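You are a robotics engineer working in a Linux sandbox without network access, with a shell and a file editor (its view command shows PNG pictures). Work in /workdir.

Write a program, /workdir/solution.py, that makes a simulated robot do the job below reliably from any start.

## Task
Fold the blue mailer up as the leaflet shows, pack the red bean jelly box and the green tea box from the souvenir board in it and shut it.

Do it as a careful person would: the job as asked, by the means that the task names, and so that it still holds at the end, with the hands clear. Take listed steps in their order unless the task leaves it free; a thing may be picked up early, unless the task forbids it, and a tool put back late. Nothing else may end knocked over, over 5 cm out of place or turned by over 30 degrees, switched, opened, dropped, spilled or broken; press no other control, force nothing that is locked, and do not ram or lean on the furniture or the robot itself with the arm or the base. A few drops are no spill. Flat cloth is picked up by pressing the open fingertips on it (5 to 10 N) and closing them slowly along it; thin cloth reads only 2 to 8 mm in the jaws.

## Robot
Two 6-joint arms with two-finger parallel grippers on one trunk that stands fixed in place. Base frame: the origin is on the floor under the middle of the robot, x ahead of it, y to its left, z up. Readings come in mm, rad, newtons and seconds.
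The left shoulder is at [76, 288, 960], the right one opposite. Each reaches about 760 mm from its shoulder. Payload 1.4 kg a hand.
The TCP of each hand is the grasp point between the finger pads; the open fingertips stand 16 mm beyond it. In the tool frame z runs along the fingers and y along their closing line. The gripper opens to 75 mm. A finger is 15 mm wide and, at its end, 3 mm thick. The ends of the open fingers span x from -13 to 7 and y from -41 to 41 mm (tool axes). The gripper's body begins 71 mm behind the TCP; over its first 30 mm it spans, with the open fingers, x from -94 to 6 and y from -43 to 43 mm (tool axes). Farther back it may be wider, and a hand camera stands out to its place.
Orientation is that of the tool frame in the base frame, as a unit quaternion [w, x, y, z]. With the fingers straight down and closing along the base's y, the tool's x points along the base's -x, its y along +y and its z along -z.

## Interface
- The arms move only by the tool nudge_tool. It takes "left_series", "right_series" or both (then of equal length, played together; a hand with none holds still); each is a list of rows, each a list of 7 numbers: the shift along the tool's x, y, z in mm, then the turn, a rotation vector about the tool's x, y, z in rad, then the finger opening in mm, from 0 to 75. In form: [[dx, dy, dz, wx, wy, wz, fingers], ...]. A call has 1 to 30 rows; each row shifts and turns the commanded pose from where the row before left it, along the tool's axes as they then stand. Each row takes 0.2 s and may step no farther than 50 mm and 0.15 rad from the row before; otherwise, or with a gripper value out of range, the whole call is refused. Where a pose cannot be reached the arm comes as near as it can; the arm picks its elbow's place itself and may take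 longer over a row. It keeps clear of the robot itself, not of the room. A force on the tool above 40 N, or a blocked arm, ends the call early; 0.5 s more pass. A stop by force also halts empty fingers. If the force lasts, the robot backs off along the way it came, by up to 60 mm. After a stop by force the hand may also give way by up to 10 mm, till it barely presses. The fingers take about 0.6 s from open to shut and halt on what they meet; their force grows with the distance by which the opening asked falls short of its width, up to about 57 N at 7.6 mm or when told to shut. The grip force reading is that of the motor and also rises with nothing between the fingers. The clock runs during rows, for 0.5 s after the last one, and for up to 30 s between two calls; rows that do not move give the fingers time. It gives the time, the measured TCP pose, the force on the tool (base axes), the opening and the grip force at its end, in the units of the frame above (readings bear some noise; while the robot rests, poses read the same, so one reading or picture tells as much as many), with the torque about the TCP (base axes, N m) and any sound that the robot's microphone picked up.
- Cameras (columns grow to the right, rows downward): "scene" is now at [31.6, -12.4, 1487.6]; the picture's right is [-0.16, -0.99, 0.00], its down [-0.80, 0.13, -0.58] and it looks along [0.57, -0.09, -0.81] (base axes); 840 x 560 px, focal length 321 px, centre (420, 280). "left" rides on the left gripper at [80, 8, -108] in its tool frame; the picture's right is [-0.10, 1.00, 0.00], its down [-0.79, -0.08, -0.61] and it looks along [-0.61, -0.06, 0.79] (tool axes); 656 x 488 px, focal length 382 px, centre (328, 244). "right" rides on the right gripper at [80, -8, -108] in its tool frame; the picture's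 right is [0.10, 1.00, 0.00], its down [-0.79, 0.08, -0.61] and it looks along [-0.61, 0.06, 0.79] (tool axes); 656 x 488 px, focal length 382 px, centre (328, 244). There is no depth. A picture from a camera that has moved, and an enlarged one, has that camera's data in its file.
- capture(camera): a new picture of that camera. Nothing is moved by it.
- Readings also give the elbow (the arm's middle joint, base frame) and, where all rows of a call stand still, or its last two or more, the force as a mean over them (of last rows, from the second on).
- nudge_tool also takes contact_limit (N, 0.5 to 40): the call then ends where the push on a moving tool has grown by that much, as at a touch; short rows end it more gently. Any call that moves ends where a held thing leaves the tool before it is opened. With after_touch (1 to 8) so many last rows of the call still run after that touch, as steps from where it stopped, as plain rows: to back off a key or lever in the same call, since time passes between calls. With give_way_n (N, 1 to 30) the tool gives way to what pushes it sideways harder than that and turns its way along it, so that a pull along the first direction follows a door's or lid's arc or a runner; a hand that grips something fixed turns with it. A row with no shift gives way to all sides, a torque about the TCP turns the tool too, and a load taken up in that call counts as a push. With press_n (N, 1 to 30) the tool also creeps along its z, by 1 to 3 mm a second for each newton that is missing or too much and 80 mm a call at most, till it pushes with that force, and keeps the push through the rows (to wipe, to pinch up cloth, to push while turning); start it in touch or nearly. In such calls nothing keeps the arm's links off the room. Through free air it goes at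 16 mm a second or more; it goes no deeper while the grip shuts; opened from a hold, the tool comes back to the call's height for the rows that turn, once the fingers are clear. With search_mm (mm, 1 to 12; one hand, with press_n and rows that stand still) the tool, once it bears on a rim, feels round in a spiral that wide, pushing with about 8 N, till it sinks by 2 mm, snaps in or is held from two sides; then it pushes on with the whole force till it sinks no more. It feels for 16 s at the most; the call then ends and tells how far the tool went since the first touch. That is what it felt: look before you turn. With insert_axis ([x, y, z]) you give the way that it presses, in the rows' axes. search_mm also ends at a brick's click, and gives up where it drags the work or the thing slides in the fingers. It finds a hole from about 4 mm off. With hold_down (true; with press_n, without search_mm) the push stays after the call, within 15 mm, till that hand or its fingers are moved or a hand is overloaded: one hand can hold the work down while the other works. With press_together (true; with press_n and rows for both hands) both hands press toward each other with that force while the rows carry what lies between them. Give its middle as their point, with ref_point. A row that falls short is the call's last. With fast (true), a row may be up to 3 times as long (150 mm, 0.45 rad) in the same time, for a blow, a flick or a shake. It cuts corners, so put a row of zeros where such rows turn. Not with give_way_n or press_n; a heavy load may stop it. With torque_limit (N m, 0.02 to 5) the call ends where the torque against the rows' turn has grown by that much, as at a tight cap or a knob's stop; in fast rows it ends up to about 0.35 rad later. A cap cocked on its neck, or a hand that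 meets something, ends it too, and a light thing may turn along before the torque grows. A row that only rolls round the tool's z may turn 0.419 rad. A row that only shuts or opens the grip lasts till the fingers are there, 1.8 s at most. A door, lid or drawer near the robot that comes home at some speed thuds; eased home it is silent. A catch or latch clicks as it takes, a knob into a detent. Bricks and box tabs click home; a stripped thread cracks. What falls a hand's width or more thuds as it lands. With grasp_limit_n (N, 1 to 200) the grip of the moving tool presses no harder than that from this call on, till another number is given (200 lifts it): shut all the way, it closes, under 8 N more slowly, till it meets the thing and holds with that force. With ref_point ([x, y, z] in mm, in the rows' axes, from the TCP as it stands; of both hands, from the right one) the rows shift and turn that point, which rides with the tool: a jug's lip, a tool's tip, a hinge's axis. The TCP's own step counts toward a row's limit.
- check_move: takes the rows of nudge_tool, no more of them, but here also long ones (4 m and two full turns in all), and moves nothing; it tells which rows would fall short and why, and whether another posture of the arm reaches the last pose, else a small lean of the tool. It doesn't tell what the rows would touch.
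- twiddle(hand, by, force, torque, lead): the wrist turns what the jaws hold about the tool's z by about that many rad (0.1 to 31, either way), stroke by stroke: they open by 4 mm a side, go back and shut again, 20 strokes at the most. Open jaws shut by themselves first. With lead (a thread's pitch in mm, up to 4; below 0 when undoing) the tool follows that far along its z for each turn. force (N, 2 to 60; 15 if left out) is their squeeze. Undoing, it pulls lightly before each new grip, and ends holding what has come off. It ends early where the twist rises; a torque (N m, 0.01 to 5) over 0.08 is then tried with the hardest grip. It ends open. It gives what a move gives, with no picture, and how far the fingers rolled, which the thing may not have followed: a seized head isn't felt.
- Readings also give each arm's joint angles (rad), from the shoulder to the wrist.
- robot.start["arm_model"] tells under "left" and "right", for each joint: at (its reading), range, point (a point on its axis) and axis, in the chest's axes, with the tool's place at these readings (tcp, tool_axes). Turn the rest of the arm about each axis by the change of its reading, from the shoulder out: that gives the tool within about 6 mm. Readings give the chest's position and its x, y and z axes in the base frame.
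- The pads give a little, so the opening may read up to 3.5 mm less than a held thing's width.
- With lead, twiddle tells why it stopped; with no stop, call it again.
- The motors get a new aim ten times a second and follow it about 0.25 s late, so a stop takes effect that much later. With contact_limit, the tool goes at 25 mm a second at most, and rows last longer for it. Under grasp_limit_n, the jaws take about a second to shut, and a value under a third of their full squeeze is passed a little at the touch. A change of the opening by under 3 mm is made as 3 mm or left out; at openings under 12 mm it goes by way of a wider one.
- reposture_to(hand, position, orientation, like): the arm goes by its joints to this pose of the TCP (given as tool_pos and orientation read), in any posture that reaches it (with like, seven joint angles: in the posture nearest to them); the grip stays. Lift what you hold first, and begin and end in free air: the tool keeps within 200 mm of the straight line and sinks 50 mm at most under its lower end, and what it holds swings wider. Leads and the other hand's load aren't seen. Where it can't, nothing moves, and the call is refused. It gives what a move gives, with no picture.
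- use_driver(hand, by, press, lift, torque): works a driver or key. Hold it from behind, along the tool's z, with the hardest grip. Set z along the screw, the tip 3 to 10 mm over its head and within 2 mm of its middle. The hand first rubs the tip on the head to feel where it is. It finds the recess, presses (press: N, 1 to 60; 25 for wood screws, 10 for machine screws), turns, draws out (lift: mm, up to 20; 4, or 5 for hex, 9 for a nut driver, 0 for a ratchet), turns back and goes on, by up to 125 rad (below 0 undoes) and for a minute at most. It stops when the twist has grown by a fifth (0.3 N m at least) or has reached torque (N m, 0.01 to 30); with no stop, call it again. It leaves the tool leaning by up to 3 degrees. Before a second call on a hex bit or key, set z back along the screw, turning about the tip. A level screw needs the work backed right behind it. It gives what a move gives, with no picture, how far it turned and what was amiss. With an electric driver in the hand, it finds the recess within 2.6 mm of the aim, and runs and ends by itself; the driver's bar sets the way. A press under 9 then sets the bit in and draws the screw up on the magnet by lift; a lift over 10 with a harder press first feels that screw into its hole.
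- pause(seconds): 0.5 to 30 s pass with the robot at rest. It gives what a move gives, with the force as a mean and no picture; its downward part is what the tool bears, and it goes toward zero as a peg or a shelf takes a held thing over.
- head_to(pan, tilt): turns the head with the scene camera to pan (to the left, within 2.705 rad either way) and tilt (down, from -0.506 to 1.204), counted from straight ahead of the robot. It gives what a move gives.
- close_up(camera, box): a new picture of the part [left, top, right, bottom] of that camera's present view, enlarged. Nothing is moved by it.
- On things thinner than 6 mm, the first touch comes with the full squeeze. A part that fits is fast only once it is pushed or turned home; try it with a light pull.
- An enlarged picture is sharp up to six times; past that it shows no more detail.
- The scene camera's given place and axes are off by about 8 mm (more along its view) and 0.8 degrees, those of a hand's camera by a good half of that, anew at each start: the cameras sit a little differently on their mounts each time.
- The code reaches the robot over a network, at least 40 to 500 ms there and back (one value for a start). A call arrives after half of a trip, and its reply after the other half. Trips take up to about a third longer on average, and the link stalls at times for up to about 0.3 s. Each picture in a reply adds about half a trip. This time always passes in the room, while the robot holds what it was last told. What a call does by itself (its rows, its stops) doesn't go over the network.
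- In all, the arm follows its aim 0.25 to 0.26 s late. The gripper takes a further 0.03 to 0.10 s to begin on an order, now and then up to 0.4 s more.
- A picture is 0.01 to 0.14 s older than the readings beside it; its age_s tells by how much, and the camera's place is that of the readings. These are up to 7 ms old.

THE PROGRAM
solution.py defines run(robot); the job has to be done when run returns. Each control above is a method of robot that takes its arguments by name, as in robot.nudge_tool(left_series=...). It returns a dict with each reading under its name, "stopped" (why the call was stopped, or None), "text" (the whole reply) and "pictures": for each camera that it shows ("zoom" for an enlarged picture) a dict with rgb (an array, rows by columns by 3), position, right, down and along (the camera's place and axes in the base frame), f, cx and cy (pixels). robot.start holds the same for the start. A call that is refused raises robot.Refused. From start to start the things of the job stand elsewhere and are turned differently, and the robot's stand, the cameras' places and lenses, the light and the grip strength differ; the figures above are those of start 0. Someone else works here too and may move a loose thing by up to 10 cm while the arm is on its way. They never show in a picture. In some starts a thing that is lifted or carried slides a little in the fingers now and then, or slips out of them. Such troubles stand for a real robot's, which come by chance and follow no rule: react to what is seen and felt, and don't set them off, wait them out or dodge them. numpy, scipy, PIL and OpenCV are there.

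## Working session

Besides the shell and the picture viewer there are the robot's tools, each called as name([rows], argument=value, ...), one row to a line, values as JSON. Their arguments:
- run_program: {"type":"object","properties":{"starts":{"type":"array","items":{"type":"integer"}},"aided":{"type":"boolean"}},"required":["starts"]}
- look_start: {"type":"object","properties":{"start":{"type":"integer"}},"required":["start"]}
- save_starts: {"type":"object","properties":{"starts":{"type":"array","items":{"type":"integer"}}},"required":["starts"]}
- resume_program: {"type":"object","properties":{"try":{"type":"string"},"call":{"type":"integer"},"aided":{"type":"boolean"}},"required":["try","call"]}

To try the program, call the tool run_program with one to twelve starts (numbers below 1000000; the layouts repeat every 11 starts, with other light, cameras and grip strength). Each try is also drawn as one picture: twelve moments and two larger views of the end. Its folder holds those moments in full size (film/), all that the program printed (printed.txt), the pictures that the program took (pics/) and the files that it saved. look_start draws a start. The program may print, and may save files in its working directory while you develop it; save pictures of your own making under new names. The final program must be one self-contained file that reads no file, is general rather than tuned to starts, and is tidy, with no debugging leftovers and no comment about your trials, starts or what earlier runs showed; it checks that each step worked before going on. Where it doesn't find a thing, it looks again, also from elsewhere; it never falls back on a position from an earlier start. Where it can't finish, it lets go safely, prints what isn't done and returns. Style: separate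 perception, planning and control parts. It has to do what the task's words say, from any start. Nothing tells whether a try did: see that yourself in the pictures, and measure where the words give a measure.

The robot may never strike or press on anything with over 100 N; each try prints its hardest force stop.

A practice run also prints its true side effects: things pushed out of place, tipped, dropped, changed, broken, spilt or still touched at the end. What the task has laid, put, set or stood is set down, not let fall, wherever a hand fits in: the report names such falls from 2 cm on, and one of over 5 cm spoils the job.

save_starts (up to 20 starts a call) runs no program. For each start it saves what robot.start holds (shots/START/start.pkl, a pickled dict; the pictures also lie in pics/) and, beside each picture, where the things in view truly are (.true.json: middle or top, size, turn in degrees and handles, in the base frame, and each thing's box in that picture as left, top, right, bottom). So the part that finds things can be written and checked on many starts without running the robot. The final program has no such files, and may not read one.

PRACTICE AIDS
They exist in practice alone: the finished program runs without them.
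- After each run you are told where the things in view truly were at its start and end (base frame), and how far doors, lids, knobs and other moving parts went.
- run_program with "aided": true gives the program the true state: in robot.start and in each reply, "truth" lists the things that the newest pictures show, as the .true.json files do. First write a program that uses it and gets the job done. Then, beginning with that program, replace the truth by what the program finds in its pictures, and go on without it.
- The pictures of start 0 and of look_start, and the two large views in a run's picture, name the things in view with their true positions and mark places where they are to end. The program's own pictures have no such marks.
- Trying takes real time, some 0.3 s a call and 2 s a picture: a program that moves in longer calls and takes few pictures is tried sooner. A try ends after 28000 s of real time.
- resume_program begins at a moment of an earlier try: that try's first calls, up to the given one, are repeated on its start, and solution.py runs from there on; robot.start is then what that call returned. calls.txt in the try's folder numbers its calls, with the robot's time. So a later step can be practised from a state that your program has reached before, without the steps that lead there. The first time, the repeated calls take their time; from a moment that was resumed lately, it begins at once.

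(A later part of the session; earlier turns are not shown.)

```bash
cd /workdir && cat src/40_vision.py src/45_planning.py src/50_control.py
```

```text
# ---------------------------------------------------------------------------
# Perception
# ---------------------------------------------------------------------------
class Picture:
    def __init__(self, shot):
        self.rgb = cv2.GaussianBlur(shot["rgb"].astype(np.float32), (0, 0), 0.8)
        axes = Rotation.from_matrix(np.column_stack([shot["right"], shot["down"], shot["along"]])).as_matrix()
        self.camera = Frame(shot["position"], axes)
        self.f = shot["f"]
        self.centre = np.array([shot["cx"], shot["cy"]]) - 0.5
        self.hidden = np.zeros(self.rgb.shape[:2], np.uint8)

    def project(self, points, camera=None):
        d = (camera or self.camera).local(points)
        return self.centre + self.f * d[..., :2] / np.maximum(d[..., 2:], 1)

    def shows(self, uv):
        h, w = self.hidden.shape
        within = (uv[..., 0] > 1) & (uv[..., 0] < w - 2) & (uv[..., 1] > 1) & (uv[..., 1] < h - 2)
        return within & (sample(self.hidden, uv) == 0)

    def hide(self, hulls, grow):
        mask = np.zeros_like(self.hidden)
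        for hull in hulls:
            if self.camera.local(hull)[:, 2].max() > 1:
                cv2.fillConvexPoly(mask, cv2.convexHull(self.project(hull).round().astype(np.int32)), 255)
        self.hidden |= cv2.dilate(mask, np.ones((2 * grow + 1, 2 * grow + 1), np.uint8))


def sample(image, uv):
    flat = uv.reshape(len(uv), -1, 2).astype(np.float32)
    values = cv2.remap(image, flat, None, cv2.INTER_LINEAR, borderMode=cv2.BORDER_REPLICATE)
    return values.reshape(uv.shape[:-1] + image.shape[2:])


def blueness(rgb):
    return (rgb[..., 2] - rgb[..., 0]) / (rgb[..., 2] + rgb[..., 0] + 20)


def find_edges(picture, uv, normals, reach, level):
    """How far along each normal (pixels) the blue card ends, and where such an end was found."""
    s = np.arange(-reach - 4, reach + 2.01, 0.5)
    lines = uv[:, None] + normals[:, None] * s[None, :, None]
    rgb, seen = sample(picture.rgb, lines), picture.shows(lines)
    blue, total = rgb[..., 2] - rgb[..., 0], rgb[..., 2] + rgb[..., 0] + 20
    step = blue[:, 6:-6] - blue[:, 10:-2]
    drop = step / total[:, :-12]
    good = (blue[:, :-12] / total[:, :-12] > level - 0.12) & seen[:, :-12] & seen[:, 12:] & seen[:, 8:-4] & (drop > 0.04)
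    good[:, 1:-1] &= (step[:, 1:-1] >= step[:, :-2]) & (step[:, 1:-1] >= step[:, 2:])
    good[:, [0, -1]] = False
    s = s[8:-4]
    best = np.clip(np.argmax(good * np.minimum(drop, 0.12) * (1 - 0.6 * np.abs(s) / reach), 1), 1, len(s) - 2)
    rows = np.arange(len(best))
    a, b, c = step[rows, best - 1], step[rows, best], step[rows, best + 1]
    return s[best] + 0.25 * np.clip((a - c) / np.minimum(a - 2 * b + c, -1e-6), -2, 2), good[rows, best]


def nudged(camera, x):
    """The camera shifted by x[:3] and turned by x[3:] / 300 about a point as far ahead as its fingertips."""
    return camera.turned(from_rotvec(x[3:] / 300), camera([0, 0, 130])).shifted(x[:3])


def nudge_between(a, b):
    return np.r_[b([0, 0, 130]) - a([0, 0, 130]), 300 * to_rotvec(b.R @ a.R.T)]


def register_blank(picture, camera, reaches, spread):
    """Fits the camera's frame (given in the mailer's) to the flat blank's outline.

    Returns that frame, the information matrix of the fit and the share of the visible outline that was found.
    """
    edges = EDGES[EDGES[:, 5] == 0]
    points = np.c_[edges[:, 1:3], np.full(len(edges), CARD)]
    outward = np.c_[edges[:, 3:5], np.zeros(len(edges))]
    grid = picture.project([(x, y, CARD) for x in range(-80, 81, 10) for y in range(-110, 220, 10)], camera)
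    grid = grid[picture.shows(grid)]
    if len(grid) < 20:
        return camera, np.zeros((6, 6)), 0
    level = np.median(blueness(sample(picture.rgb, grid)))
    prior = np.diag(1 / np.repeat(spread, 3) ** 2)
    x = np.zeros(6)
    for reach in reaches:
        now = nudged(camera, x)
        uv = picture.project(points, now)
        along = picture.project(points + np.cross(Z, outward), now) - uv
        normals = along[:, ::-1] * [-1, 1] / (np.linalg.norm(along, axis=1, keepdims=True) + 1e-9)
        normals *= np.sign(((picture.project(points + outward, now) - uv) * normals).sum(1, keepdims=True))
        offset, found = find_edges(picture, uv, normals, reach, level)
        visible = picture.shows(uv) & (now.local(points)[:, 2] > 30)
        found &= now.local(points)[:, 2] > 30
        target = (uv + normals * offset[:, None])[found]

        def misfit(x):
            return ((picture.project(points[found], nudged(camera, x)) - target) * normals[found]).sum(1)

        for _ in range(3):
            r = misfit(x)
            J = np.array([(misfit(x + 0.1 * d) - r) / 0.1 for d in np.eye(6)]).T
            weight = (1 + (4 * r / reach) ** 2) ** -1.5 / (3 * (reach / 4) ** 2)
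            information = J.T @ (J * weight[:, None])
            x -= np.linalg.solve(information + prior, J.T @ (weight * r) + prior @ x)
    return nudged(camera, x), information, (np.abs(r) < 1.5).sum() / max(visible.sum(), 40)


Sighting = namedtuple("Sighting", "hand q give mount camera information")


def gauss_newton(misfit, x, rounds):
    for _ in range(rounds):
        r = misfit(x)
        J = np.array([(misfit(x + 0.01 * d) - r) / 0.01 for d in np.eye(len(x))]).T
        x = x - np.linalg.solve(J.T @ J, J.T @ r)
    return x


def calibrate(arms, sightings, guess, spread):
    """Finds both arms' errors and the blank's frame from hand pictures of the blank; returns that frame."""
    count = len(Arm.ERROR_SPREAD)
    weights = [np.linalg.cholesky(np.linalg.inv(np.linalg.inv(s.information + 1e-4 * np.eye(6)) + 0.3 * np.eye(6))).T
               for s in sightings]

    def apply(u):
        for k, arm in enumerate(arms.values()):
            arm.set_errors(u[4 + k * count:4 + (k + 1) * count] * Arm.ERROR_SPREAD)
        return Frame(guess.p + u[:3] * spread[:3], turn(Z, u[3] * spread[3]) @ guess.R)

    def misfit(u):
        into_blank = apply(u).inverse()
        parts = [w @ nudge_between(s.camera, into_blank @ arms[s.hand].true_camera(s.q, s.give, s.mount))
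                 for s, w in zip(sightings, weights)]
        return np.concatenate([r / (1 + r @ r / 40) ** 0.25 for r in parts] + [u])

    start = np.concatenate([np.zeros(4)] + [arm.errors / Arm.ERROR_SPREAD for arm in arms.values()])
    return apply(gauss_newton(misfit, start, 3))


# ---------------------------------------------------------------------------
# Planning: poses and ways that the arms reach without touching what they should not
# ---------------------------------------------------------------------------
NO_PUSH = np.zeros(3)
NOTHING = np.zeros((0, 4))
BENCH_FRONT, BENCH_TOP = 165.0, 925.0           # the robot's own stand
FIELD_LOW, FIELD_HIGH, FIELD_STEP = np.array([-150, 0, -250]), np.array([155, 120, 70]), 2.5

# Where the tool should truly be, its opening, and the force that its point `at` should exert (None: as before).
Aim = namedtuple("Aim", "pose grip push at", defaults=(None, None, None, None))
# The tool's point `at` is to be on `point`, with one of the given axes; card: the mailer's points at that moment.
Stop = namedtuple("Stop", "point axes card grip push at", defaults=(0, NO_PUSH, TIP))
Route = namedtuple("Route", "cost hand aims hold", defaults=((),))       # hold: aims of the other hand


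def _all_axes():
    axes = []
    for tilt in range(0, 91, 10):
        count = max(1, round(30 * math.sin(math.radians(tilt))))
        for azimuth in np.arange(count) * 360 / count:
            lean = turn(turn(Z, azimuth) @ X, tilt) @ axes_from(-Z, x=X)
            axes += [lean @ turn(Z, roll) for roll in range(0, 360, 20)]
    return np.array(axes)


ANY_AXES = _all_axes()


@lru_cache(maxsize=None)
def hand_field(opening):
    grid = np.stack(np.meshgrid(*(np.arange(a, b + 1, FIELD_STEP, dtype=np.float32) for a, b in zip(FIELD_LOW, FIELD_HIGH)),
                                indexing="ij"), -1)
    return hand_distance(grid, opening).astype(np.float32)


@lru_cache(maxsize=None)
def hand_skin(opening):
    shares = np.array([[1, 0], [0.5, 0.5], [0, 1]])
    return thinned(np.vstack([np.kron(np.kron(shares, shares), shares) @ hull for hull in hand_hulls(opening)]), 12)


def thinned(points, step):
    return points[np.unique(np.floor(points / step), axis=0, return_index=True)[1]]


def balls(centres, radius):
    return np.c_[centres, np.full(len(centres), radius)]


def arm_solid(arm, aims):
    """Balls (x, y, z, radius) that stand for an arm at all these aims."""
    parts = [NOTHING]
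    for aim in aims:
        parts += [balls(aim.pose(hand_skin(round(aim.grip))), 0),
                  balls(arm.postures(aim.pose.p[None], aim.pose.R[None])[2][0], arm.BALL_RADIUS)]
    return thinned(np.vstack(parts), 14)


def hand_gaps(p, R, opening, points):
    """For each tool pose and point: its distance from the gripper, and how far it is behind the fingertips."""
    local = points.astype(np.float32) @ R.astype(np.float32) - (p[:, None] @ R).astype(np.float32)
    local[..., 1] = np.abs(local[..., 1])
    field = hand_field(5 * round(opening / 5))
    cell = [np.clip((local[..., k] - float(FIELD_LOW[k])) / FIELD_STEP + 0.5, 0, field.shape[k] - 1).astype(np.int32)
            for k in range(3)]
    return field[tuple(cell)], float(TIP[2]) - local[..., 2]


class Room:
    """The table top and what stands on it beside the mailer."""

    def __init__(self, table):
        self.table = table
        self.things = NOTHING

    def strain(self, arm, p, R, opening, card, solid, berth=0.0):
        """Joint angles for tool poses, and a cost for nearing limits and obstacles (infinite where it won't do).

        The fingertips may touch the card and the table unless a berth is asked for.
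        """
        q, margin, links = arm.postures(p, R)
        cost = np.where(margin > 0.06, (np.maximum(0, 0.25 - margin) / 0.1) ** 2, np.inf)

        def charge(shortfall):
            live = np.isfinite(cost)
            if live.any():
                short = np.maximum(shortfall(p[live], R[live], links[live]).reshape(live.sum(), -1).max(1), 0)
                cost[live] += np.where(short < 7, (short / 2) ** 2, np.inf)

        def wanted(back):
            return np.maximum(np.clip(0.16 * (back - 25), -4, 10), berth or -4)

        def table(p, R, links):
            corners = np.vstack(hand_hulls(opening))
            x, z = (p[:, k:k + 1] + R[:, k] @ corners.T for k in (0, 2))
            lower = links[:, arm.LOWER_ARM] - arm.BALL_RADIUS
            return np.c_[self.table + wanted(TIP[2] - corners[:, 2]) - z, np.minimum(BENCH_FRONT - x, BENCH_TOP - z),
                         self.table + 10 - lower[..., 2], np.minimum(BENCH_FRONT - lower[..., 0], BENCH_TOP - lower[..., 2])]

        def own_arm(p, R, links):
            return 55 - hand_distance((links[:, arm.UPPER_ARM] - p[:, None]) @ R, opening)

        def links_near(points, radius):
            tree = cKDTree(points)
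            reach = arm.BALL_RADIUS + radius + 12
            return lambda p, R, links: reach - tree.query(links, distance_upper_bound=reach)[0]

        def near(points):
            return points[np.linalg.norm(points[:, :3] - p.mean(0), axis=1) < 270 + np.ptp(p, axis=0).max()]

        def hand_card(p, R, links):
            gap, back = hand_gaps(p, R, opening, near(card))
            return wanted(back) - gap

        def hand_solid(p, R, links):
            return 14 + near(solid)[:, 3] - hand_gaps(p, R, opening, near(solid)[:, :3])[0]

        solid = np.vstack([solid, self.things])
        checks = [table, own_arm, links_near(card, 0)] + [links_near(solid[solid[:, 3] == r, :3], r) for r in set(solid[:, 3])]
        for check in checks + [hand_card] * bool(len(near(card))) + [hand_solid] * bool(len(near(solid))):
            charge(check)
        return q, cost

    def route(self, arm, stops, solid=NOTHING):
        """Chooses the tool's axes at each stop so that the arm is strained and turned least."""
        layers = []
        for stop in stops:
            p = stop.point - stop.axes @ stop.at
            q, cost = self.strain(arm, p, stop.axes, stop.grip, stop.card, solid)
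            live = np.flatnonzero(np.isfinite(cost))
            q, cost, axes, before = q[live], cost[live], stop.axes[live], None
            if layers and len(live):
                q0, cost0, axes0 = layers[-1][:3]
                swing = np.degrees(np.arccos(np.clip((axes.reshape(-1, 9) @ axes0.reshape(-1, 9).T - 1) / 2, -1, 1)))
                total = cost0 + np.where((swing < 36) & (np.abs(q[:, 5:] - q0[:, 5]) < 1), (swing / 25) ** 2, np.inf)
                cost, before = cost + total.min(1), total.argmin(1)
            if not np.isfinite(cost).any():
                return Route(math.inf, arm.hand, [None] * len(layers))
            layers.append((q, cost, axes, p[live], before))
        aims, k = [], np.argmin(cost)
        for stop, (_, _, axes, p, before) in zip(stops[::-1], layers[::-1]):
            aims.insert(0, Aim(Frame(p[k], axes[k]), stop.grip, stop.push, stop.at))
            k = None if before is None else before[k]
        return Route(float(cost.min()), arm.hand, aims)

    def held_route(self, arm, stops, cost, solid=NOTHING):
        """Like route, for a hand that keeps one of several holds throughout; each hold has a cost of its own."""
        cost, places = np.array(cost, float), []
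        for k, stop in enumerate(stops):
            places.append(stop.point - (stop.axes @ stop.at[..., None])[..., 0])
            cost[arm.postures(places[k], stop.axes)[1] <= 0.06] = np.inf
            if not np.isfinite(cost).any():
                return Route(math.inf, arm.hand, [None] * k)
        for k, (stop, p) in enumerate(zip(stops, places)):
            live = np.isfinite(cost)
            cost[live] += self.strain(arm, p[live], stop.axes[live], stop.grip, stop.card, solid)[1]
            if not np.isfinite(cost).any():
                return Route(math.inf, arm.hand, [None] * (100 + k))
        k = np.argmin(cost)
        return Route(float(cost[k]), arm.hand, [Aim(Frame(p[k], stop.axes[k]), stop.grip, stop.push, stop.at[k])
                                                for stop, p in zip(stops, places)])

    def standoff(self, arm, pose, opening, card, solid):
        """A pose in free air from which a straight move leads to this one."""
        back = -pose.R[:, 2]
        ways = [unit(a * back + b * Z + side) for a, b in ((1, 0), (1, 1), (0, 1), (0.2, 0.2))
                for side in [NO_PUSH] + [turn(Z, k * 45) @ X * 0.6 for k in range(8)]]
        shifts = np.array([way * length for length in (30, 50, 75) for way in ways])
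        R = np.repeat(pose.R[None], len(shifts), 0)
        cost = np.arange(len(shifts)) / 50
        for share, berth in ((0.2, 0), (0.4, 0), (0.6, 0), (0.8, 0), (1, 16)):
            cost += np.minimum(self.strain(arm, pose.p + shifts * share, R, opening, card, solid, berth)[1], 20 + 2 * berth)
        cost += 1000 * (arm.postures(pose.p + shifts, R)[1] < 0.04)
        return pose.shifted(shifts[np.argmin(cost)])

    def way(self, arm, start, end, opening, card, solid):
        """Poses between which the joints can go straight from one pose to another through free air."""
        def joints(pose):
            return arm.postures(pose.p[None], pose.R[None])[0][0]

        def length(a, b):
            return np.linalg.norm((a - b) * [450, 450, 400, 250, 180, 120])

        def strain(qs):
            poses = [arm.true_pose(q) for q in qs]
            return self.strain(arm, np.array([a.p for a in poses]), np.array([a.R for a in poses]), opening, card, solid, 12)[1]

        def free(a, b):
            return strain(np.linspace(a, b, 3 + int(length(a, b) / 15))[1:-1]).max() < 10

        rng = np.random.default_rng(0)
        trees = [[[joints(start)]], [[joints(end)]]]
        for k in range(600):
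            mine, theirs = trees[k % 2], trees[1 - k % 2]
            branch = mine[rng.integers(len(mine))] if k > 60 else mine[0]
            if k:
                pose = arm.true_pose(branch[-1] + (theirs[0][0] - branch[-1]) * rng.uniform(0, 0.6) * rng.integers(2))
                pose = pose.shifted(rng.normal(0, 25, 3) + Z * rng.uniform(0, 120) - pose.R[:, 2] * rng.uniform(0, 80))
                q = np.clip(joints(pose), arm.LOW + 0.2, arm.HIGH - 0.2)
                if strain([q])[0] > 2 or not free(branch[-1], q):
                    continue
                branch = branch + [q]
                mine.append(branch)
            for other in sorted(theirs, key=lambda other: length(other[-1], branch[-1]) + 100 * len(other))[:2]:
                if free(branch[-1], other[-1]):
                    way = (branch + other[::-1])[::1 if k % 2 == 0 else -1]
                    return [arm.true_pose(q) for q in way[1:-1]] + [end]
        raise Trouble("the %s arm has no free way" % arm.hand)


# ---------------------------------------------------------------------------
# Control
# ---------------------------------------------------------------------------
class Drive:
    """Turns aims of one hand into rows, leading each soft joint by its friction and by the wanted push."""

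    def __init__(self, arm, reply):
        self.arm = arm
        self.grip = float(np.clip(reply[arm.hand + "_grip_width"], 0, 75))
        self.anchor(reply)

    def anchor(self, reply):
        self.q = self.arm.joints(reply)
        self.command = self.q.copy()
        self.heading = np.zeros(6)
        self.trim = np.zeros(6)
        self.push, self.at = NO_PUSH, TIP

    @property
    def pose(self):
        return self.arm.true_pose(self.q, self.arm.give(self.q, 0))

    def lead(self, q, grip, push, at):
        """The joint command under which the arm comes to q and exerts the push."""
        arm = self.arm
        self.heading = np.clip(self.heading + (q - self.q) / 0.002, -1, 1)
        self.q, self.grip, self.push, self.at = q, grip, push, at
        return q + (arm.FRICTION + arm.BACKLASH) * self.heading + self.trim + arm.push_torques(q, push, at) / arm.STIFFNESS

    def rows_needed(self, command):
        step = self.arm.read_pose(self.command).inverse() @ self.arm.read_pose(command)
        return max(1, math.ceil(np.linalg.norm(step.p) / 46), math.ceil(np.linalg.norm(to_rotvec(step.R)) / 0.14))

    def rows_to(self, command, count):
        poses = [self.arm.read_pose(q) for q in np.linspace(self.command, command, count + 1)]
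        self.command = command
        steps = [a.inverse() @ b for a, b in zip(poses, poses[1:])]
        return [[*step.p, *to_rotvec(step.R), self.grip] for step in steps]


class Body:
    """Moves the arms to true poses and keeps the latest readings."""

    def __init__(self, robot):
        self.robot = robot
        self.reply = robot.start
        self.arms = {hand: Arm(hand) for hand in HANDS}
        self.drives = {hand: Drive(self.arms[hand], robot.start) for hand in HANDS}

    def note(self, reply):
        if "left_joint angles" in reply:
            self.reply = reply
        return reply

    def joints(self, hand):
        return self.arms[hand].joints(self.reply)

    def give(self, hand):
        q = self.joints(hand)
        return self.arms[hand].give(q, np.tanh((self.drives[hand].command - q) / 0.003))

    def pose(self, hand):
        return self.arms[hand].true_pose(self.joints(hand), self.give(hand))

    def opening(self, hand):
        return self.reply[hand + "_grip_width"]

    def _solve(self, hand, pose):
        q, margin = self.arms[hand].solve(pose)
        if margin < 0.01:
            raise Trouble("a pose is out of the %s arm's reach" % hand)
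        return q

    def _track(self, aims, step, by_joints):
        """Per hand, the joint angles, opening and push of each row; the hands pass their aims together."""
        state = {hand: Aim(d.pose, d.grip, d.push, d.at) for hand, d in self.drives.items() if hand in aims}
        track = {hand: [] for hand in aims}
        for k in range(max(map(len, aims.values()))):
            legs = {}
            for hand, old in state.items():
                new = aims[hand][min(k, len(aims[hand]) - 1)]
                state[hand] = Aim(*(a if b is None else b for a, b in zip(old, new)))
                legs[hand] = (old, state[hand])
            ends = {hand: [self.arms[hand].solve(a.pose)[0], self._solve(hand, b.pose)] for hand, (a, b) in legs.items()}
            count = 1
            for hand, (a, b) in legs.items():
                length = max(np.linalg.norm(b.pose.p - a.pose.p), 300 * np.linalg.norm(to_rotvec(a.pose.R.T @ b.pose.R)))
                if by_joints:
                    way = [self.arms[hand].read_pose(q) for q in np.linspace(*ends[hand], 9)]
                    length = 8 * max(max(np.linalg.norm(u.p - v.p), 300 * np.linalg.norm(to_rotvec(u.R.T @ v.R)))
                                     for u, v in zip(way, way[1:]))
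                count = max(count, math.ceil(length / step), math.ceil(np.linalg.norm(np.subtract(b.push, a.push)) / 4))
            for share in np.arange(1, count + 1) / count:
                for hand, (a, b) in legs.items():
                    q0, q1 = ends[hand]
                    q = q0 + (q1 - q0) * share if by_joints else self._solve(hand, a.pose.towards(b.pose, share))
                    track[hand].append((q, b.grip, a.push + np.subtract(b.push, a.push) * share, b.at))
        return track

    def _play(self, track, **options):
        """Sends the track in calls. A call that ends because the card left the jaws goes on from there."""
        done, total = 0, max(map(len, track.values()))
        while done < total:
            rows, origins = {hand: [] for hand in track}, []
            while done < total and len(origins) < 26:
                commands = {hand: self.drives[hand].lead(*track[hand][done]) for hand in track}
                count = max(self.drives[hand].rows_needed(command) for hand, command in commands.items())
                for hand, command in commands.items():
                    rows[hand] += self.drives[hand].rows_to(command, count)
                origins += [done] * count
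                done += 1
            reply = self.note(self.robot.nudge_tool(**{hand + "_series": rows[hand] for hand in rows}, **options))
            why = reply["stopped"] or "".join(str(reply[key]) for key in reply if "out of reach" in key)
            if why:
                for hand in track:
                    self.drives[hand].anchor(reply)
                row = re.search(r"row (\d+)", why)
                if "left the tool" not in why or not row:
                    raise Trouble("a move ended early: " + why)
                done = origins[min(int(row[1]), len(origins)) - 1]

    def move(self, aims, step=25, wait=0, by_joints=False, **options):
        """Takes each hand through its list of aims, at most `step` mm a row, then rests for `wait` rows."""
        track = self._track(aims, step, by_joints)
        self._play({hand: rows + rows[-1:] * wait for hand, rows in track.items()}, **options)

    def settle(self, *hands):
        """In free air, takes out what the joints still lack."""
        for _ in range(2):
            for hand in hands:
                drive = self.drives[hand]
                lack = drive.q + drive.arm.BACKLASH * drive.heading - self.joints(hand)
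                drive.trim = np.clip(drive.trim + lack, -0.02, 0.02)
            self._play({hand: [(d.q, d.grip, d.push, d.at)] for hand, d in self.drives.items() if hand in hands})
```

```bash
cd /workdir && cat src/60_hands.py src/65_eyes.py src/70_job.py
```

```text
BALL = np.array([0, 0, 12.0])        # middle of the shut fingertips, which poke like a ball of about 4 mm radius
OTHER = dict(zip(HANDS, HANDS[::-1]))


class Hands:
    """Takes the hands to and from their work round what is in the way."""

    def __init__(self, body, room):
        self.body, self.room = body, room

    def solid(self, hand):
        """The other arm as it stands."""
        drive = self.body.drives[OTHER[hand]]
        return arm_solid(drive.arm, [Aim(drive.pose, drive.grip)])

    def travel(self, hand, pose, grip, mailer):
        drive = self.body.drives[hand]
        drive.trim = np.zeros(6)
        way = self.room.way(drive.arm, drive.pose, pose, min(grip, drive.grip), mailer.points(), self.solid(hand))
        first = drive.arm.true_pose((drive.q + drive.arm.solve(way[0])[0]) / 2, drive.arm.give(drive.q, 0))
        self.body.move({hand: [Aim(first, None, NO_PUSH)] + [Aim(pose, grip) for pose in way]}, step=35, by_joints=True)

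    def standoff(self, hand, pose, grip, mailer):
        return self.room.standoff(self.body.arms[hand], pose, grip, mailer.points(), self.solid(hand))

    def reach(self, hand, aim, mailer, exactly=False):
        """Comes to an aim; the last bit is straight and slow."""
        off = self.standoff(hand, aim.pose, aim.grip, mailer)
        self.travel(hand, off, aim.grip, mailer)
        if exactly:
            self.body.move({hand: [Aim(aim.pose.shifted(8 * unit(off.p - aim.pose.p)))]}, step=12)
            self.body.settle(hand)
        self.body.move({hand: [aim._replace(push=NO_PUSH), aim]}, step=4 if exactly else 10)

    def leave(self, hand, mailer):
        drive = self.body.drives[hand]
        self.body.move({hand: [Aim(None, None, NO_PUSH), Aim(self.standoff(hand, drive.pose, drive.grip, mailer))]}, step=12)

    def park(self, hand, mailer):
        arm = self.body.arms[hand]
        pose = arm.true_pose(np.array([0.7 * arm.side, 0.1, 1.7, 1.2, 0, 0]))
        if np.linalg.norm(self.body.drives[hand].pose.p - pose.p) > 10:
            self.travel(hand, pose, self.body.drives[hand].grip, mailer)
class Eyes:
    """Takes pictures, each with its camera where it truly stands and the robot's own parts masked."""

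    def __init__(self, body):
        self.body = body

    def hand_picture(self, hand):
        body = self.body
        picture = Picture(body.note(body.robot.capture(camera=hand))["pictures"][hand])
        w, x, y, z = body.reply[hand + "_orientation"]
        read = Frame(body.reply[hand + "_tool_pos"], Rotation.from_quat([x, y, z, w]).as_matrix())
        picture.mount = read.inverse() @ picture.camera
        picture.camera = body.arms[hand].true_camera(body.joints(hand), body.give(hand), picture.mount)
        picture.hide([body.pose(hand)(hull) for hull in hand_hulls(body.opening(hand))[:9]], 10)
        return picture


def survey_poses(arm, room, mailer, solid, count=10):
    """Postures, as unlike as can be, in which a hand's camera sees the flat blank."""
    rng = np.random.default_rng(1)
    R = ANY_AXES[rng.integers(len(ANY_AXES), size=40000)]
    p = mailer.frame(rng.uniform([-220, -150, 70], [220, 170, 180], (len(R), 3)))
    eye, gaze = p + R @ [80, 0, -108], R @ [-0.35, 0, 0.93]
    seen = mailer.frame.local(eye + gaze * (room.table - eye[:, 2:]) / np.minimum(gaze[:, 2:], -0.01))
    good = (gaze[:, 2] < -0.5) & (np.abs(seen[:, 0]) < 120) & (np.abs(seen[:, 1] - 20) < 90)
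    q, cost = room.strain(arm, p[good], R[good], 75, mailer.points(), solid, 45)
    q = q[(cost < 1.5) & (q[:, 2] < 2.45)]
    if len(q) < count:
        raise Trouble("the %s hand cannot look at the mailer" % arm.hand)
    chosen = [q[np.argmin(np.linalg.norm(q[:, 4:], axis=1))]]
    while len(chosen) < count:
        chosen.append(q[np.argmax(np.linalg.norm((q[:, None] - chosen) * [2, 2, 2, 1, 1, 0.6], axis=2).min(1))])
    tour = [chosen.pop(0)]
    while chosen:
        tour.append(chosen.pop(int(np.argmin(np.abs(np.array(chosen) - tour[-1]).max(1)))))
    return [arm.true_pose(q) for q in tour]


def survey(eyes, hands, mailer, spread):
    """Calibrates both arms on the flat blank; returns the blank as the arms find it."""
    body, guess, sightings = eyes.body, mailer.frame, []
    for hand in sorted(HANDS, key=lambda hand: np.linalg.norm(body.arms[hand].foot - guess.p)):
        for pose in survey_poses(body.arms[hand], hands.room, mailer, hands.solid(hand)):
            if body.arms[hand].solve(pose)[1] < 0.07:
                continue
            hands.travel(hand, pose, 75, mailer)
            picture = eyes.hand_picture(hand)
            camera, information, share = register_blank(picture, mailer.frame.inverse() @ picture.camera,
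                                                        (50, 40, 30, 20, 12, 8, 5, 3, 3), np.array([8.0, 15]))
            if share > 0.5:
                sightings.append(Sighting(hand, body.joints(hand), body.give(hand), picture.mount, camera, information))
                mailer = Mailer(calibrate(body.arms, sightings, guess, spread))
        if sum(sighting.hand == hand for sighting in sightings) < 4:
            raise Trouble("the %s hand's camera did not find the mailer" % hand)
        hands.park(hand, mailer)
    return mailer


# ---------------------------------------------------------------------------
# The job
# ---------------------------------------------------------------------------
def cheapest(routes, what):
    best = min(routes, key=lambda route: route.cost)
    if not math.isfinite(best.cost):
        raise Trouble("no way was found to " + what)
    return best


class Straddles:
    """The ways to set the jaws across a flap: places along its crease, leans in its plane, and either finger inside."""

    def __init__(self, name, places, leans):
        self.name = name
        self.along, self.lean, self.flip = np.array([(a, b, c) for a in places for b in leans for c in SIDES], float).T
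        self.axes = np.array([turn(Z, lean) @ axes_from(-Y, y=Z * flip) for lean, flip in zip(self.lean, self.flip)])
        self.corner = TIP - np.outer(np.sign(self.axes[:, 1, 0].round(3)), X) * FINGER_EDGE
        self.cost = (self.lean / 15) ** 2

    def stop(self, mailer, radius, angle, tool, grip, push=NO_PUSH, inner=0.0, under=0.0):
        """The fingertips' leading corner, `inner` towards the inner finger, lies at a radius and angle from the crease.

        The tool stands as if it held the flap at the angle `tool`.
        """
        return Stop(mailer.around(self.name, self.along, radius, angle, under),
                    mailer.crease(self.name).R @ turn(X, tool) @ self.axes, mailer.points(without=[self.name]),
                    grip, push, self.corner + np.outer(self.flip, Y) * inner)


PLACES = {"front": (-60, -30, 30, 60), "tuck": (-40, 0, 40), "inner": (-35, 0, 35), "wing": (0,), "fear": (0,), "bear": (0, 10, 18)}


class Job:
    def __init__(self, body, mailer):
        self.body, self.mailer = body, mailer
        self.room = Room(mailer.frame.p[2])
        self.hands = Hands(body, self.room)

    def clear(self):
        for hand in HANDS:
            self.hands.park(hand, self.mailer)

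    def held_routes(self, stops, cost, hands=HANDS):
        return [self.room.held_route(self.body.arms[hand], stops, cost) for hand in hands]

    def prise_routes(self, m, name, top=42):
        ways = Straddles(name, PLACES[name.rstrip("LR")], range(-36, 37, 12))
        grip = min(75, LENGTH[name] + 10)
        push = -Z * 28 - m.crease(name).R[:, 1] * 4
        stops = [ways.stop(m, -7, 0, 87.5, grip, -Z * 2, grip / 2 + 1.5, -CARD / 2)]
        stops += [ways.stop(m, -7, 0, 90 + roll, grip - 7, push, grip / 2 - 1, -CARD / 2) for roll in (-2.5, 7, 16, 28, top)]
        return self.held_routes(stops, 2 * ways.cost)

    def prise(self, name, top=42):
        """Raises a flat panel: one fingertip presses beside the crease, the other takes the edge, and the hand rolls."""
        m, body = self.mailer, self.body
        _, hand, aims, _ = cheapest(self.prise_routes(m, name, top), "raise the " + name)
        self.hands.reach(hand, aims[0], m, exactly=True)
        body.move({hand: [Aim(push=aims[1].push * Z), aims[1]]}, wait=1, grasp_limit_n=12)
        body.move({hand: [Aim(grip=0)]}, wait=2)
        snug = max(body.opening(hand), LENGTH[name]) - 5.5
        self.mark("grip", hand, name)
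        body.move({hand: [aim._replace(grip=grip) for aim, grip in zip(aims[2:], (0, 0, snug, snug))]}, step=10)
        self.mark("roll", hand, name)
        last = body.drives[hand].pose
        body.move({hand: [Aim(last, 75, NO_PUSH), Aim(last.shifted(Z * 5 - last.R[:, 2] * 10))]}, step=8, grasp_limit_n=200)
        self.mailer = m.bent({name: top * 0.45})
        self.hands.leave(hand, self.mailer)

    def crease_routes(self, m, name, top, turned=130):
        ways = Straddles(name, PLACES[name.rstrip("LR")], range(-36, 37, 12))
        now, r = m.angles[name], LENGTH[name] - 10
        low = max(now, 40)
        stops = [ways.stop(m, r + 20, now, low, 20), ways.stop(m, r, now, low, 20)]
        stops += [ways.stop(m, r, angle, angle, 0, -Z * 3) for angle in np.linspace(low, turned, 6)]
        stops += [ways.stop(m, r, angle, tool, 0, -Z * push, inner)
                  for angle, tool, push, inner in ((145, turned, 4, -1), (160, 122, 5, -3), (top, 105, 7, -4))]
        stops += [ways.stop(m, r, top, 105, 20, NO_PUSH, -10, under) for under in (10, 75)]
        return self.held_routes(stops, ways.cost)

    def crease(self, name, top):
        """Takes a raised flap by its edge, folds it right over and presses it down to an angle."""
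        m, body = self.mailer, self.body
        _, hand, aims, _ = cheapest(self.crease_routes(m, name, top), "fold the " + name)
        self.hands.reach(hand, aims[0], m)
        body.move({hand: [aims[1]]}, step=10)
        body.settle(hand)
        body.move({hand: [Aim(grip=0)]}, wait=2)
        self.mark("pinch", hand, name)
        body.move({hand: aims[2:8]}, step=20)
        self.mark("turned", hand, name)
        body.move({hand: aims[8:11]}, step=15, wait=1, grasp_limit_n=8)
        self.mark("press", hand, name)
        body.move({hand: aims[11:]}, step=10, grasp_limit_n=200)
        self.mailer = m.bent({name: 95})
        self.hands.leave(hand, self.mailer)

    def shift_routes(self, m, name, goal):
        ways = Straddles(name, PLACES[name.rstrip("LR")], range(-45, 46, 15))
        now, r = m.angles[name], LENGTH[name] - 20
        routes = []
        for low, angle in sorted({(max(now, a), max(now, b)) for a, b in ((40, 40), (40, 85), (52, 85))}):
            stops = [ways.stop(m, r + 30, now, low, 25), ways.stop(m, r, now, low, 25)]
            stops += [ways.stop(m, r, a, a, 0, -Z * 2) for a in np.linspace(low, angle, 3)]
            stops += [ways.stop(m.moved(m.frame.towards(goal, share)), r, angle, angle, 0, -Z) for share in np.linspace(0, 1, 7)]
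            rest = max(now, 0.585 * (angle - 12.5))
            stops += [ways.stop(m.moved(goal), r, rest + 12, max(40, rest + 12), 0),
                      ways.stop(m.moved(goal), r + 30, rest, max(40, rest + 12), 25)]
            routes += self.held_routes(stops, ways.cost / 2 + low / 20)
        return routes

    def shift(self, name, goal):
        """Slides the mailer to another place by a raised flap."""
        m = self.mailer
        _, hand, aims, _ = cheapest(self.shift_routes(m, name, goal), "move the mailer")
        self.hands.reach(hand, aims[0], m)
        self.body.move({hand: [aims[1]]}, step=10)
        self.body.settle(hand)
        self.body.move({hand: [Aim(None, 0)]}, wait=2)
        self.body.move({hand: aims[2:-1]}, step=20)
        self.body.move({hand: [Aim(None, 25)]}, wait=1)
        self.body.move({hand: aims[-1:]}, step=12)
        self.mailer = m.moved(goal)
        self.hands.leave(hand, self.mailer)

    def back_routes(self, m, top):
        now, rest, routes = m.angles["back"], 0.6 * (top - 13), []
        for name in ("wingL", "wingR", "tuck") if top < 100 else ("bearL", "bearR"):
            ways = Straddles(name, PLACES[name.rstrip("LR")], range(-60, 61, 10))
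            bent, edge = m.angles[name] * (top < 100), LENGTH[name]
            stops = [ways.stop(m, edge + r, bent, bent, 24) for r in (18, -24)]
            stops += [ways.stop(m.bent({"back": angle}), edge - 24, bent, bent, 0, -Z * np.interp(angle, (100, 130, 140), (0, 2, 5)))
                      for angle in np.linspace(now, top, 8)]
            stops += [ways.stop(m.bent({"back": angle}), edge + r, bent, bent, grip)
                      for angle, r, grip in (((top + rest) / 2, -24, 0), (rest + 8, -24, 0), (rest + 6, -24, 30), (rest + 6, 18, 30))]
            found = self.held_routes(stops, ways.cost / 8)
            routes += [self.with_holder(m, route, stops, [(x, 0) for x in (-50, 0, 50)]) for route in found] if top < 100 else found
        return routes

    def turn_back(self, top):
        """Folds the back wall by one of its ears."""
        m, body = self.mailer, self.body
        _, hand, aims, holds = cheapest(self.back_routes(m, top), "fold the back wall")
        for hold in holds:
            self.hands.reach(OTHER[hand], hold, m)
        self.hands.reach(hand, aims[0], m)
        body.move({hand: [aims[1]]}, step=10)
        body.settle(hand)
        body.move({hand: [Aim(grip=0)]}, wait=2)
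        self.mark("pinch", hand, "back")
        body.move({hand: aims[2:6]}, step=20)
        self.mark("half", hand, "back")
        body.move({hand: aims[6:10]}, step=20, wait=2)
        self.mark("turned", hand, "back")
        body.move({hand: aims[10:13]}, step=20, wait=2)
        body.move({hand: aims[13:]}, step=12)
        self.mailer = m.bent({"back": 0.6 * (top - 13), "bearL": 0, "bearR": 0})
        self.hands.leave(hand, self.mailer)
        if holds:
            self.hands.leave(OTHER[hand], self.mailer)

    def with_holder(self, m, route, stops, spots):
        """Adds the other hand, pressing on one of the spots, to a route."""
        if not math.isfinite(route.cost):
            return route
        solid = arm_solid(self.body.arms[route.hand], route.aims)
        card = thinned(np.vstack([stop.card for stop in stops]), 8)
        hold = min((self.room.route(self.body.arms[OTHER[route.hand]],
                                    [Stop(m.frame([*spot, CARD + 4]), ANY_AXES, card, 0, -Z * 14, BALL)], solid) for spot in spots),
                   key=lambda hold: hold.cost)
        return route._replace(cost=route.cost + hold.cost, hold=hold.aims)

    def ear_routes(self, m, name):
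        wall, side = PANELS[name].parent, PANELS[name].outward[0]
        up = np.sign(m.crease(name).R[2, 0])
        ways = Straddles(name, up * np.array([0, 10, 18]), -up * np.arange(20, 71, 5))
        now = m.angles[name]
        upright = m.bent({wall: max(83, m.angles[wall]), "wing" + SUFFIX[side]: 125})

        def push(angle, radius):
            return upright.crease(name).R @ turn(X, angle) @ Z * 45 / radius

        routes = []
        for r, deep in ((30, 26), (24, 17)):
            stops = [ways.stop(upright, r + 6, now, 0, 20, NO_PUSH, 11, 24)]
            stops += [ways.stop(upright, r, angle, 0, 20 + angle / 5, push(angle, r), 11 + angle / 10, 3)
                      for angle in np.linspace(now + 10, 90, 4)]
            stops += [ways.stop(upright, deep, 180, 0, grip, push(90, r) * (grip > 20), grip / 2, under)
                      for grip, under in ((r + 9, r + 2), (24, 18), (12, 9), (0, 0))]
            stops += [ways.stop(upright, radius, 180, 0, 50, NO_PUSH, 25, 36) for radius in (deep - 6, -30)]
            routes += [self.with_holder(m, route, stops, [(-side * x, 0) for x in (60, 110)])
                       for route in self.held_routes(stops, ways.cost / 16 + (30 - r) / 2)]
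        return routes

    def fold_ear(self, name):
        """One finger sweeps an ear round while the other passes behind its wall; then the jaws press the fold."""
        m, body = self.mailer, self.body
        _, hand, aims, (hold,) = cheapest(self.ear_routes(m, name), "fold the ear " + name)
        self.hands.reach(OTHER[hand], hold, m)
        self.hands.reach(hand, aims[0], m)
        body.settle(hand)
        body.move({hand: aims[1:5]}, step=10)
        self.mark("90", hand, name)
        body.move({hand: aims[5:6]}, step=10)
        self.mark("in", hand, name)
        body.move({hand: aims[6:9]}, step=5, wait=2)
        self.mark("shut", hand, name)
        body.move({hand: aims[9:]}, step=10)
        self.mailer = m.bent({name: 95})
        self.hands.leave(hand, self.mailer)
        self.hands.leave(OTHER[hand], self.mailer)

    def side_routes(self, m, side):
        outer, top, inner = (part + SUFFIX[side] for part in ("outer", "top", "inner"))
        ways = Straddles(inner, (-25, 0, 25), range(-48, 49, 12))
        bent, r = m.angles[inner], 48

        def stop(wall, strip, flap, tool, grip, under, radius=r):
            shape = m.bent({outer: wall, top: strip})
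            return ways.stop(shape, radius, flap, tool - wall - strip, grip, NO_PUSH, grip / 2 + 1, under)

        start, strip = m.angles[outer], m.angles[top]
        routes = []
        for low in (38, 46):
            stops = [stop(start, strip, bent, max(low, start + strip + bent - 10), 0, 12, radius) for radius in (85, r)]
            stops += [stop(wall, strip, bent, np.clip(wall + strip + bent - 25, low, 75), 0, 4) for wall in np.linspace(start + 10, 90, 5)]
            stops += [stop(90, 45, bent, 85, 40, 2), stop(90, 75, bent, 90, 66, 2), stop(90, 90, 30, 90, 64, 2),
                      stop(90, 90, 55, 90, 44, 2), stop(90, 90, 75, 90, 26, 2, 52), stop(90, 90, 90, 90, 10, 2, 54),
                      stop(90, 90, 90, 90, 30, 12, 54), stop(90, 90, 90, 90, 30, 12, -20)]
            routes += [self.with_holder(m, route, stops, [(-side * x, y) for x, y in ((30, 0), (55, 0), (115, 0))])
                       for route in self.held_routes(stops, ways.cost / 4 + np.abs(ways.along) / 25)]
        return routes

    def roll_side(self, side):
        """Lifts a side wall, rolls it over the ears and squeezes its tabs home."""
        m, body = self.mailer, self.body
        _, hand, aims, (hold,) = cheapest(self.side_routes(m, side), "roll a side wall")
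        self.hands.reach(OTHER[hand], hold, m)
        self.hands.reach(hand, aims[0], m)
        for k, aim in enumerate(aims[1:], 1):
            body.move({hand: [aim]}, step=10)
            if k == 12:
                body.move({hand: [Aim(grip=0)]}, wait=2)
            self.mark(k, hand, "inner" + SUFFIX[side])
        self.mailer = m.bent({part + SUFFIX[side]: 90 for part in ("outer", "top", "inner")})
        self.hands.leave(hand, self.mailer)
        self.hands.leave(OTHER[hand], self.mailer)
```

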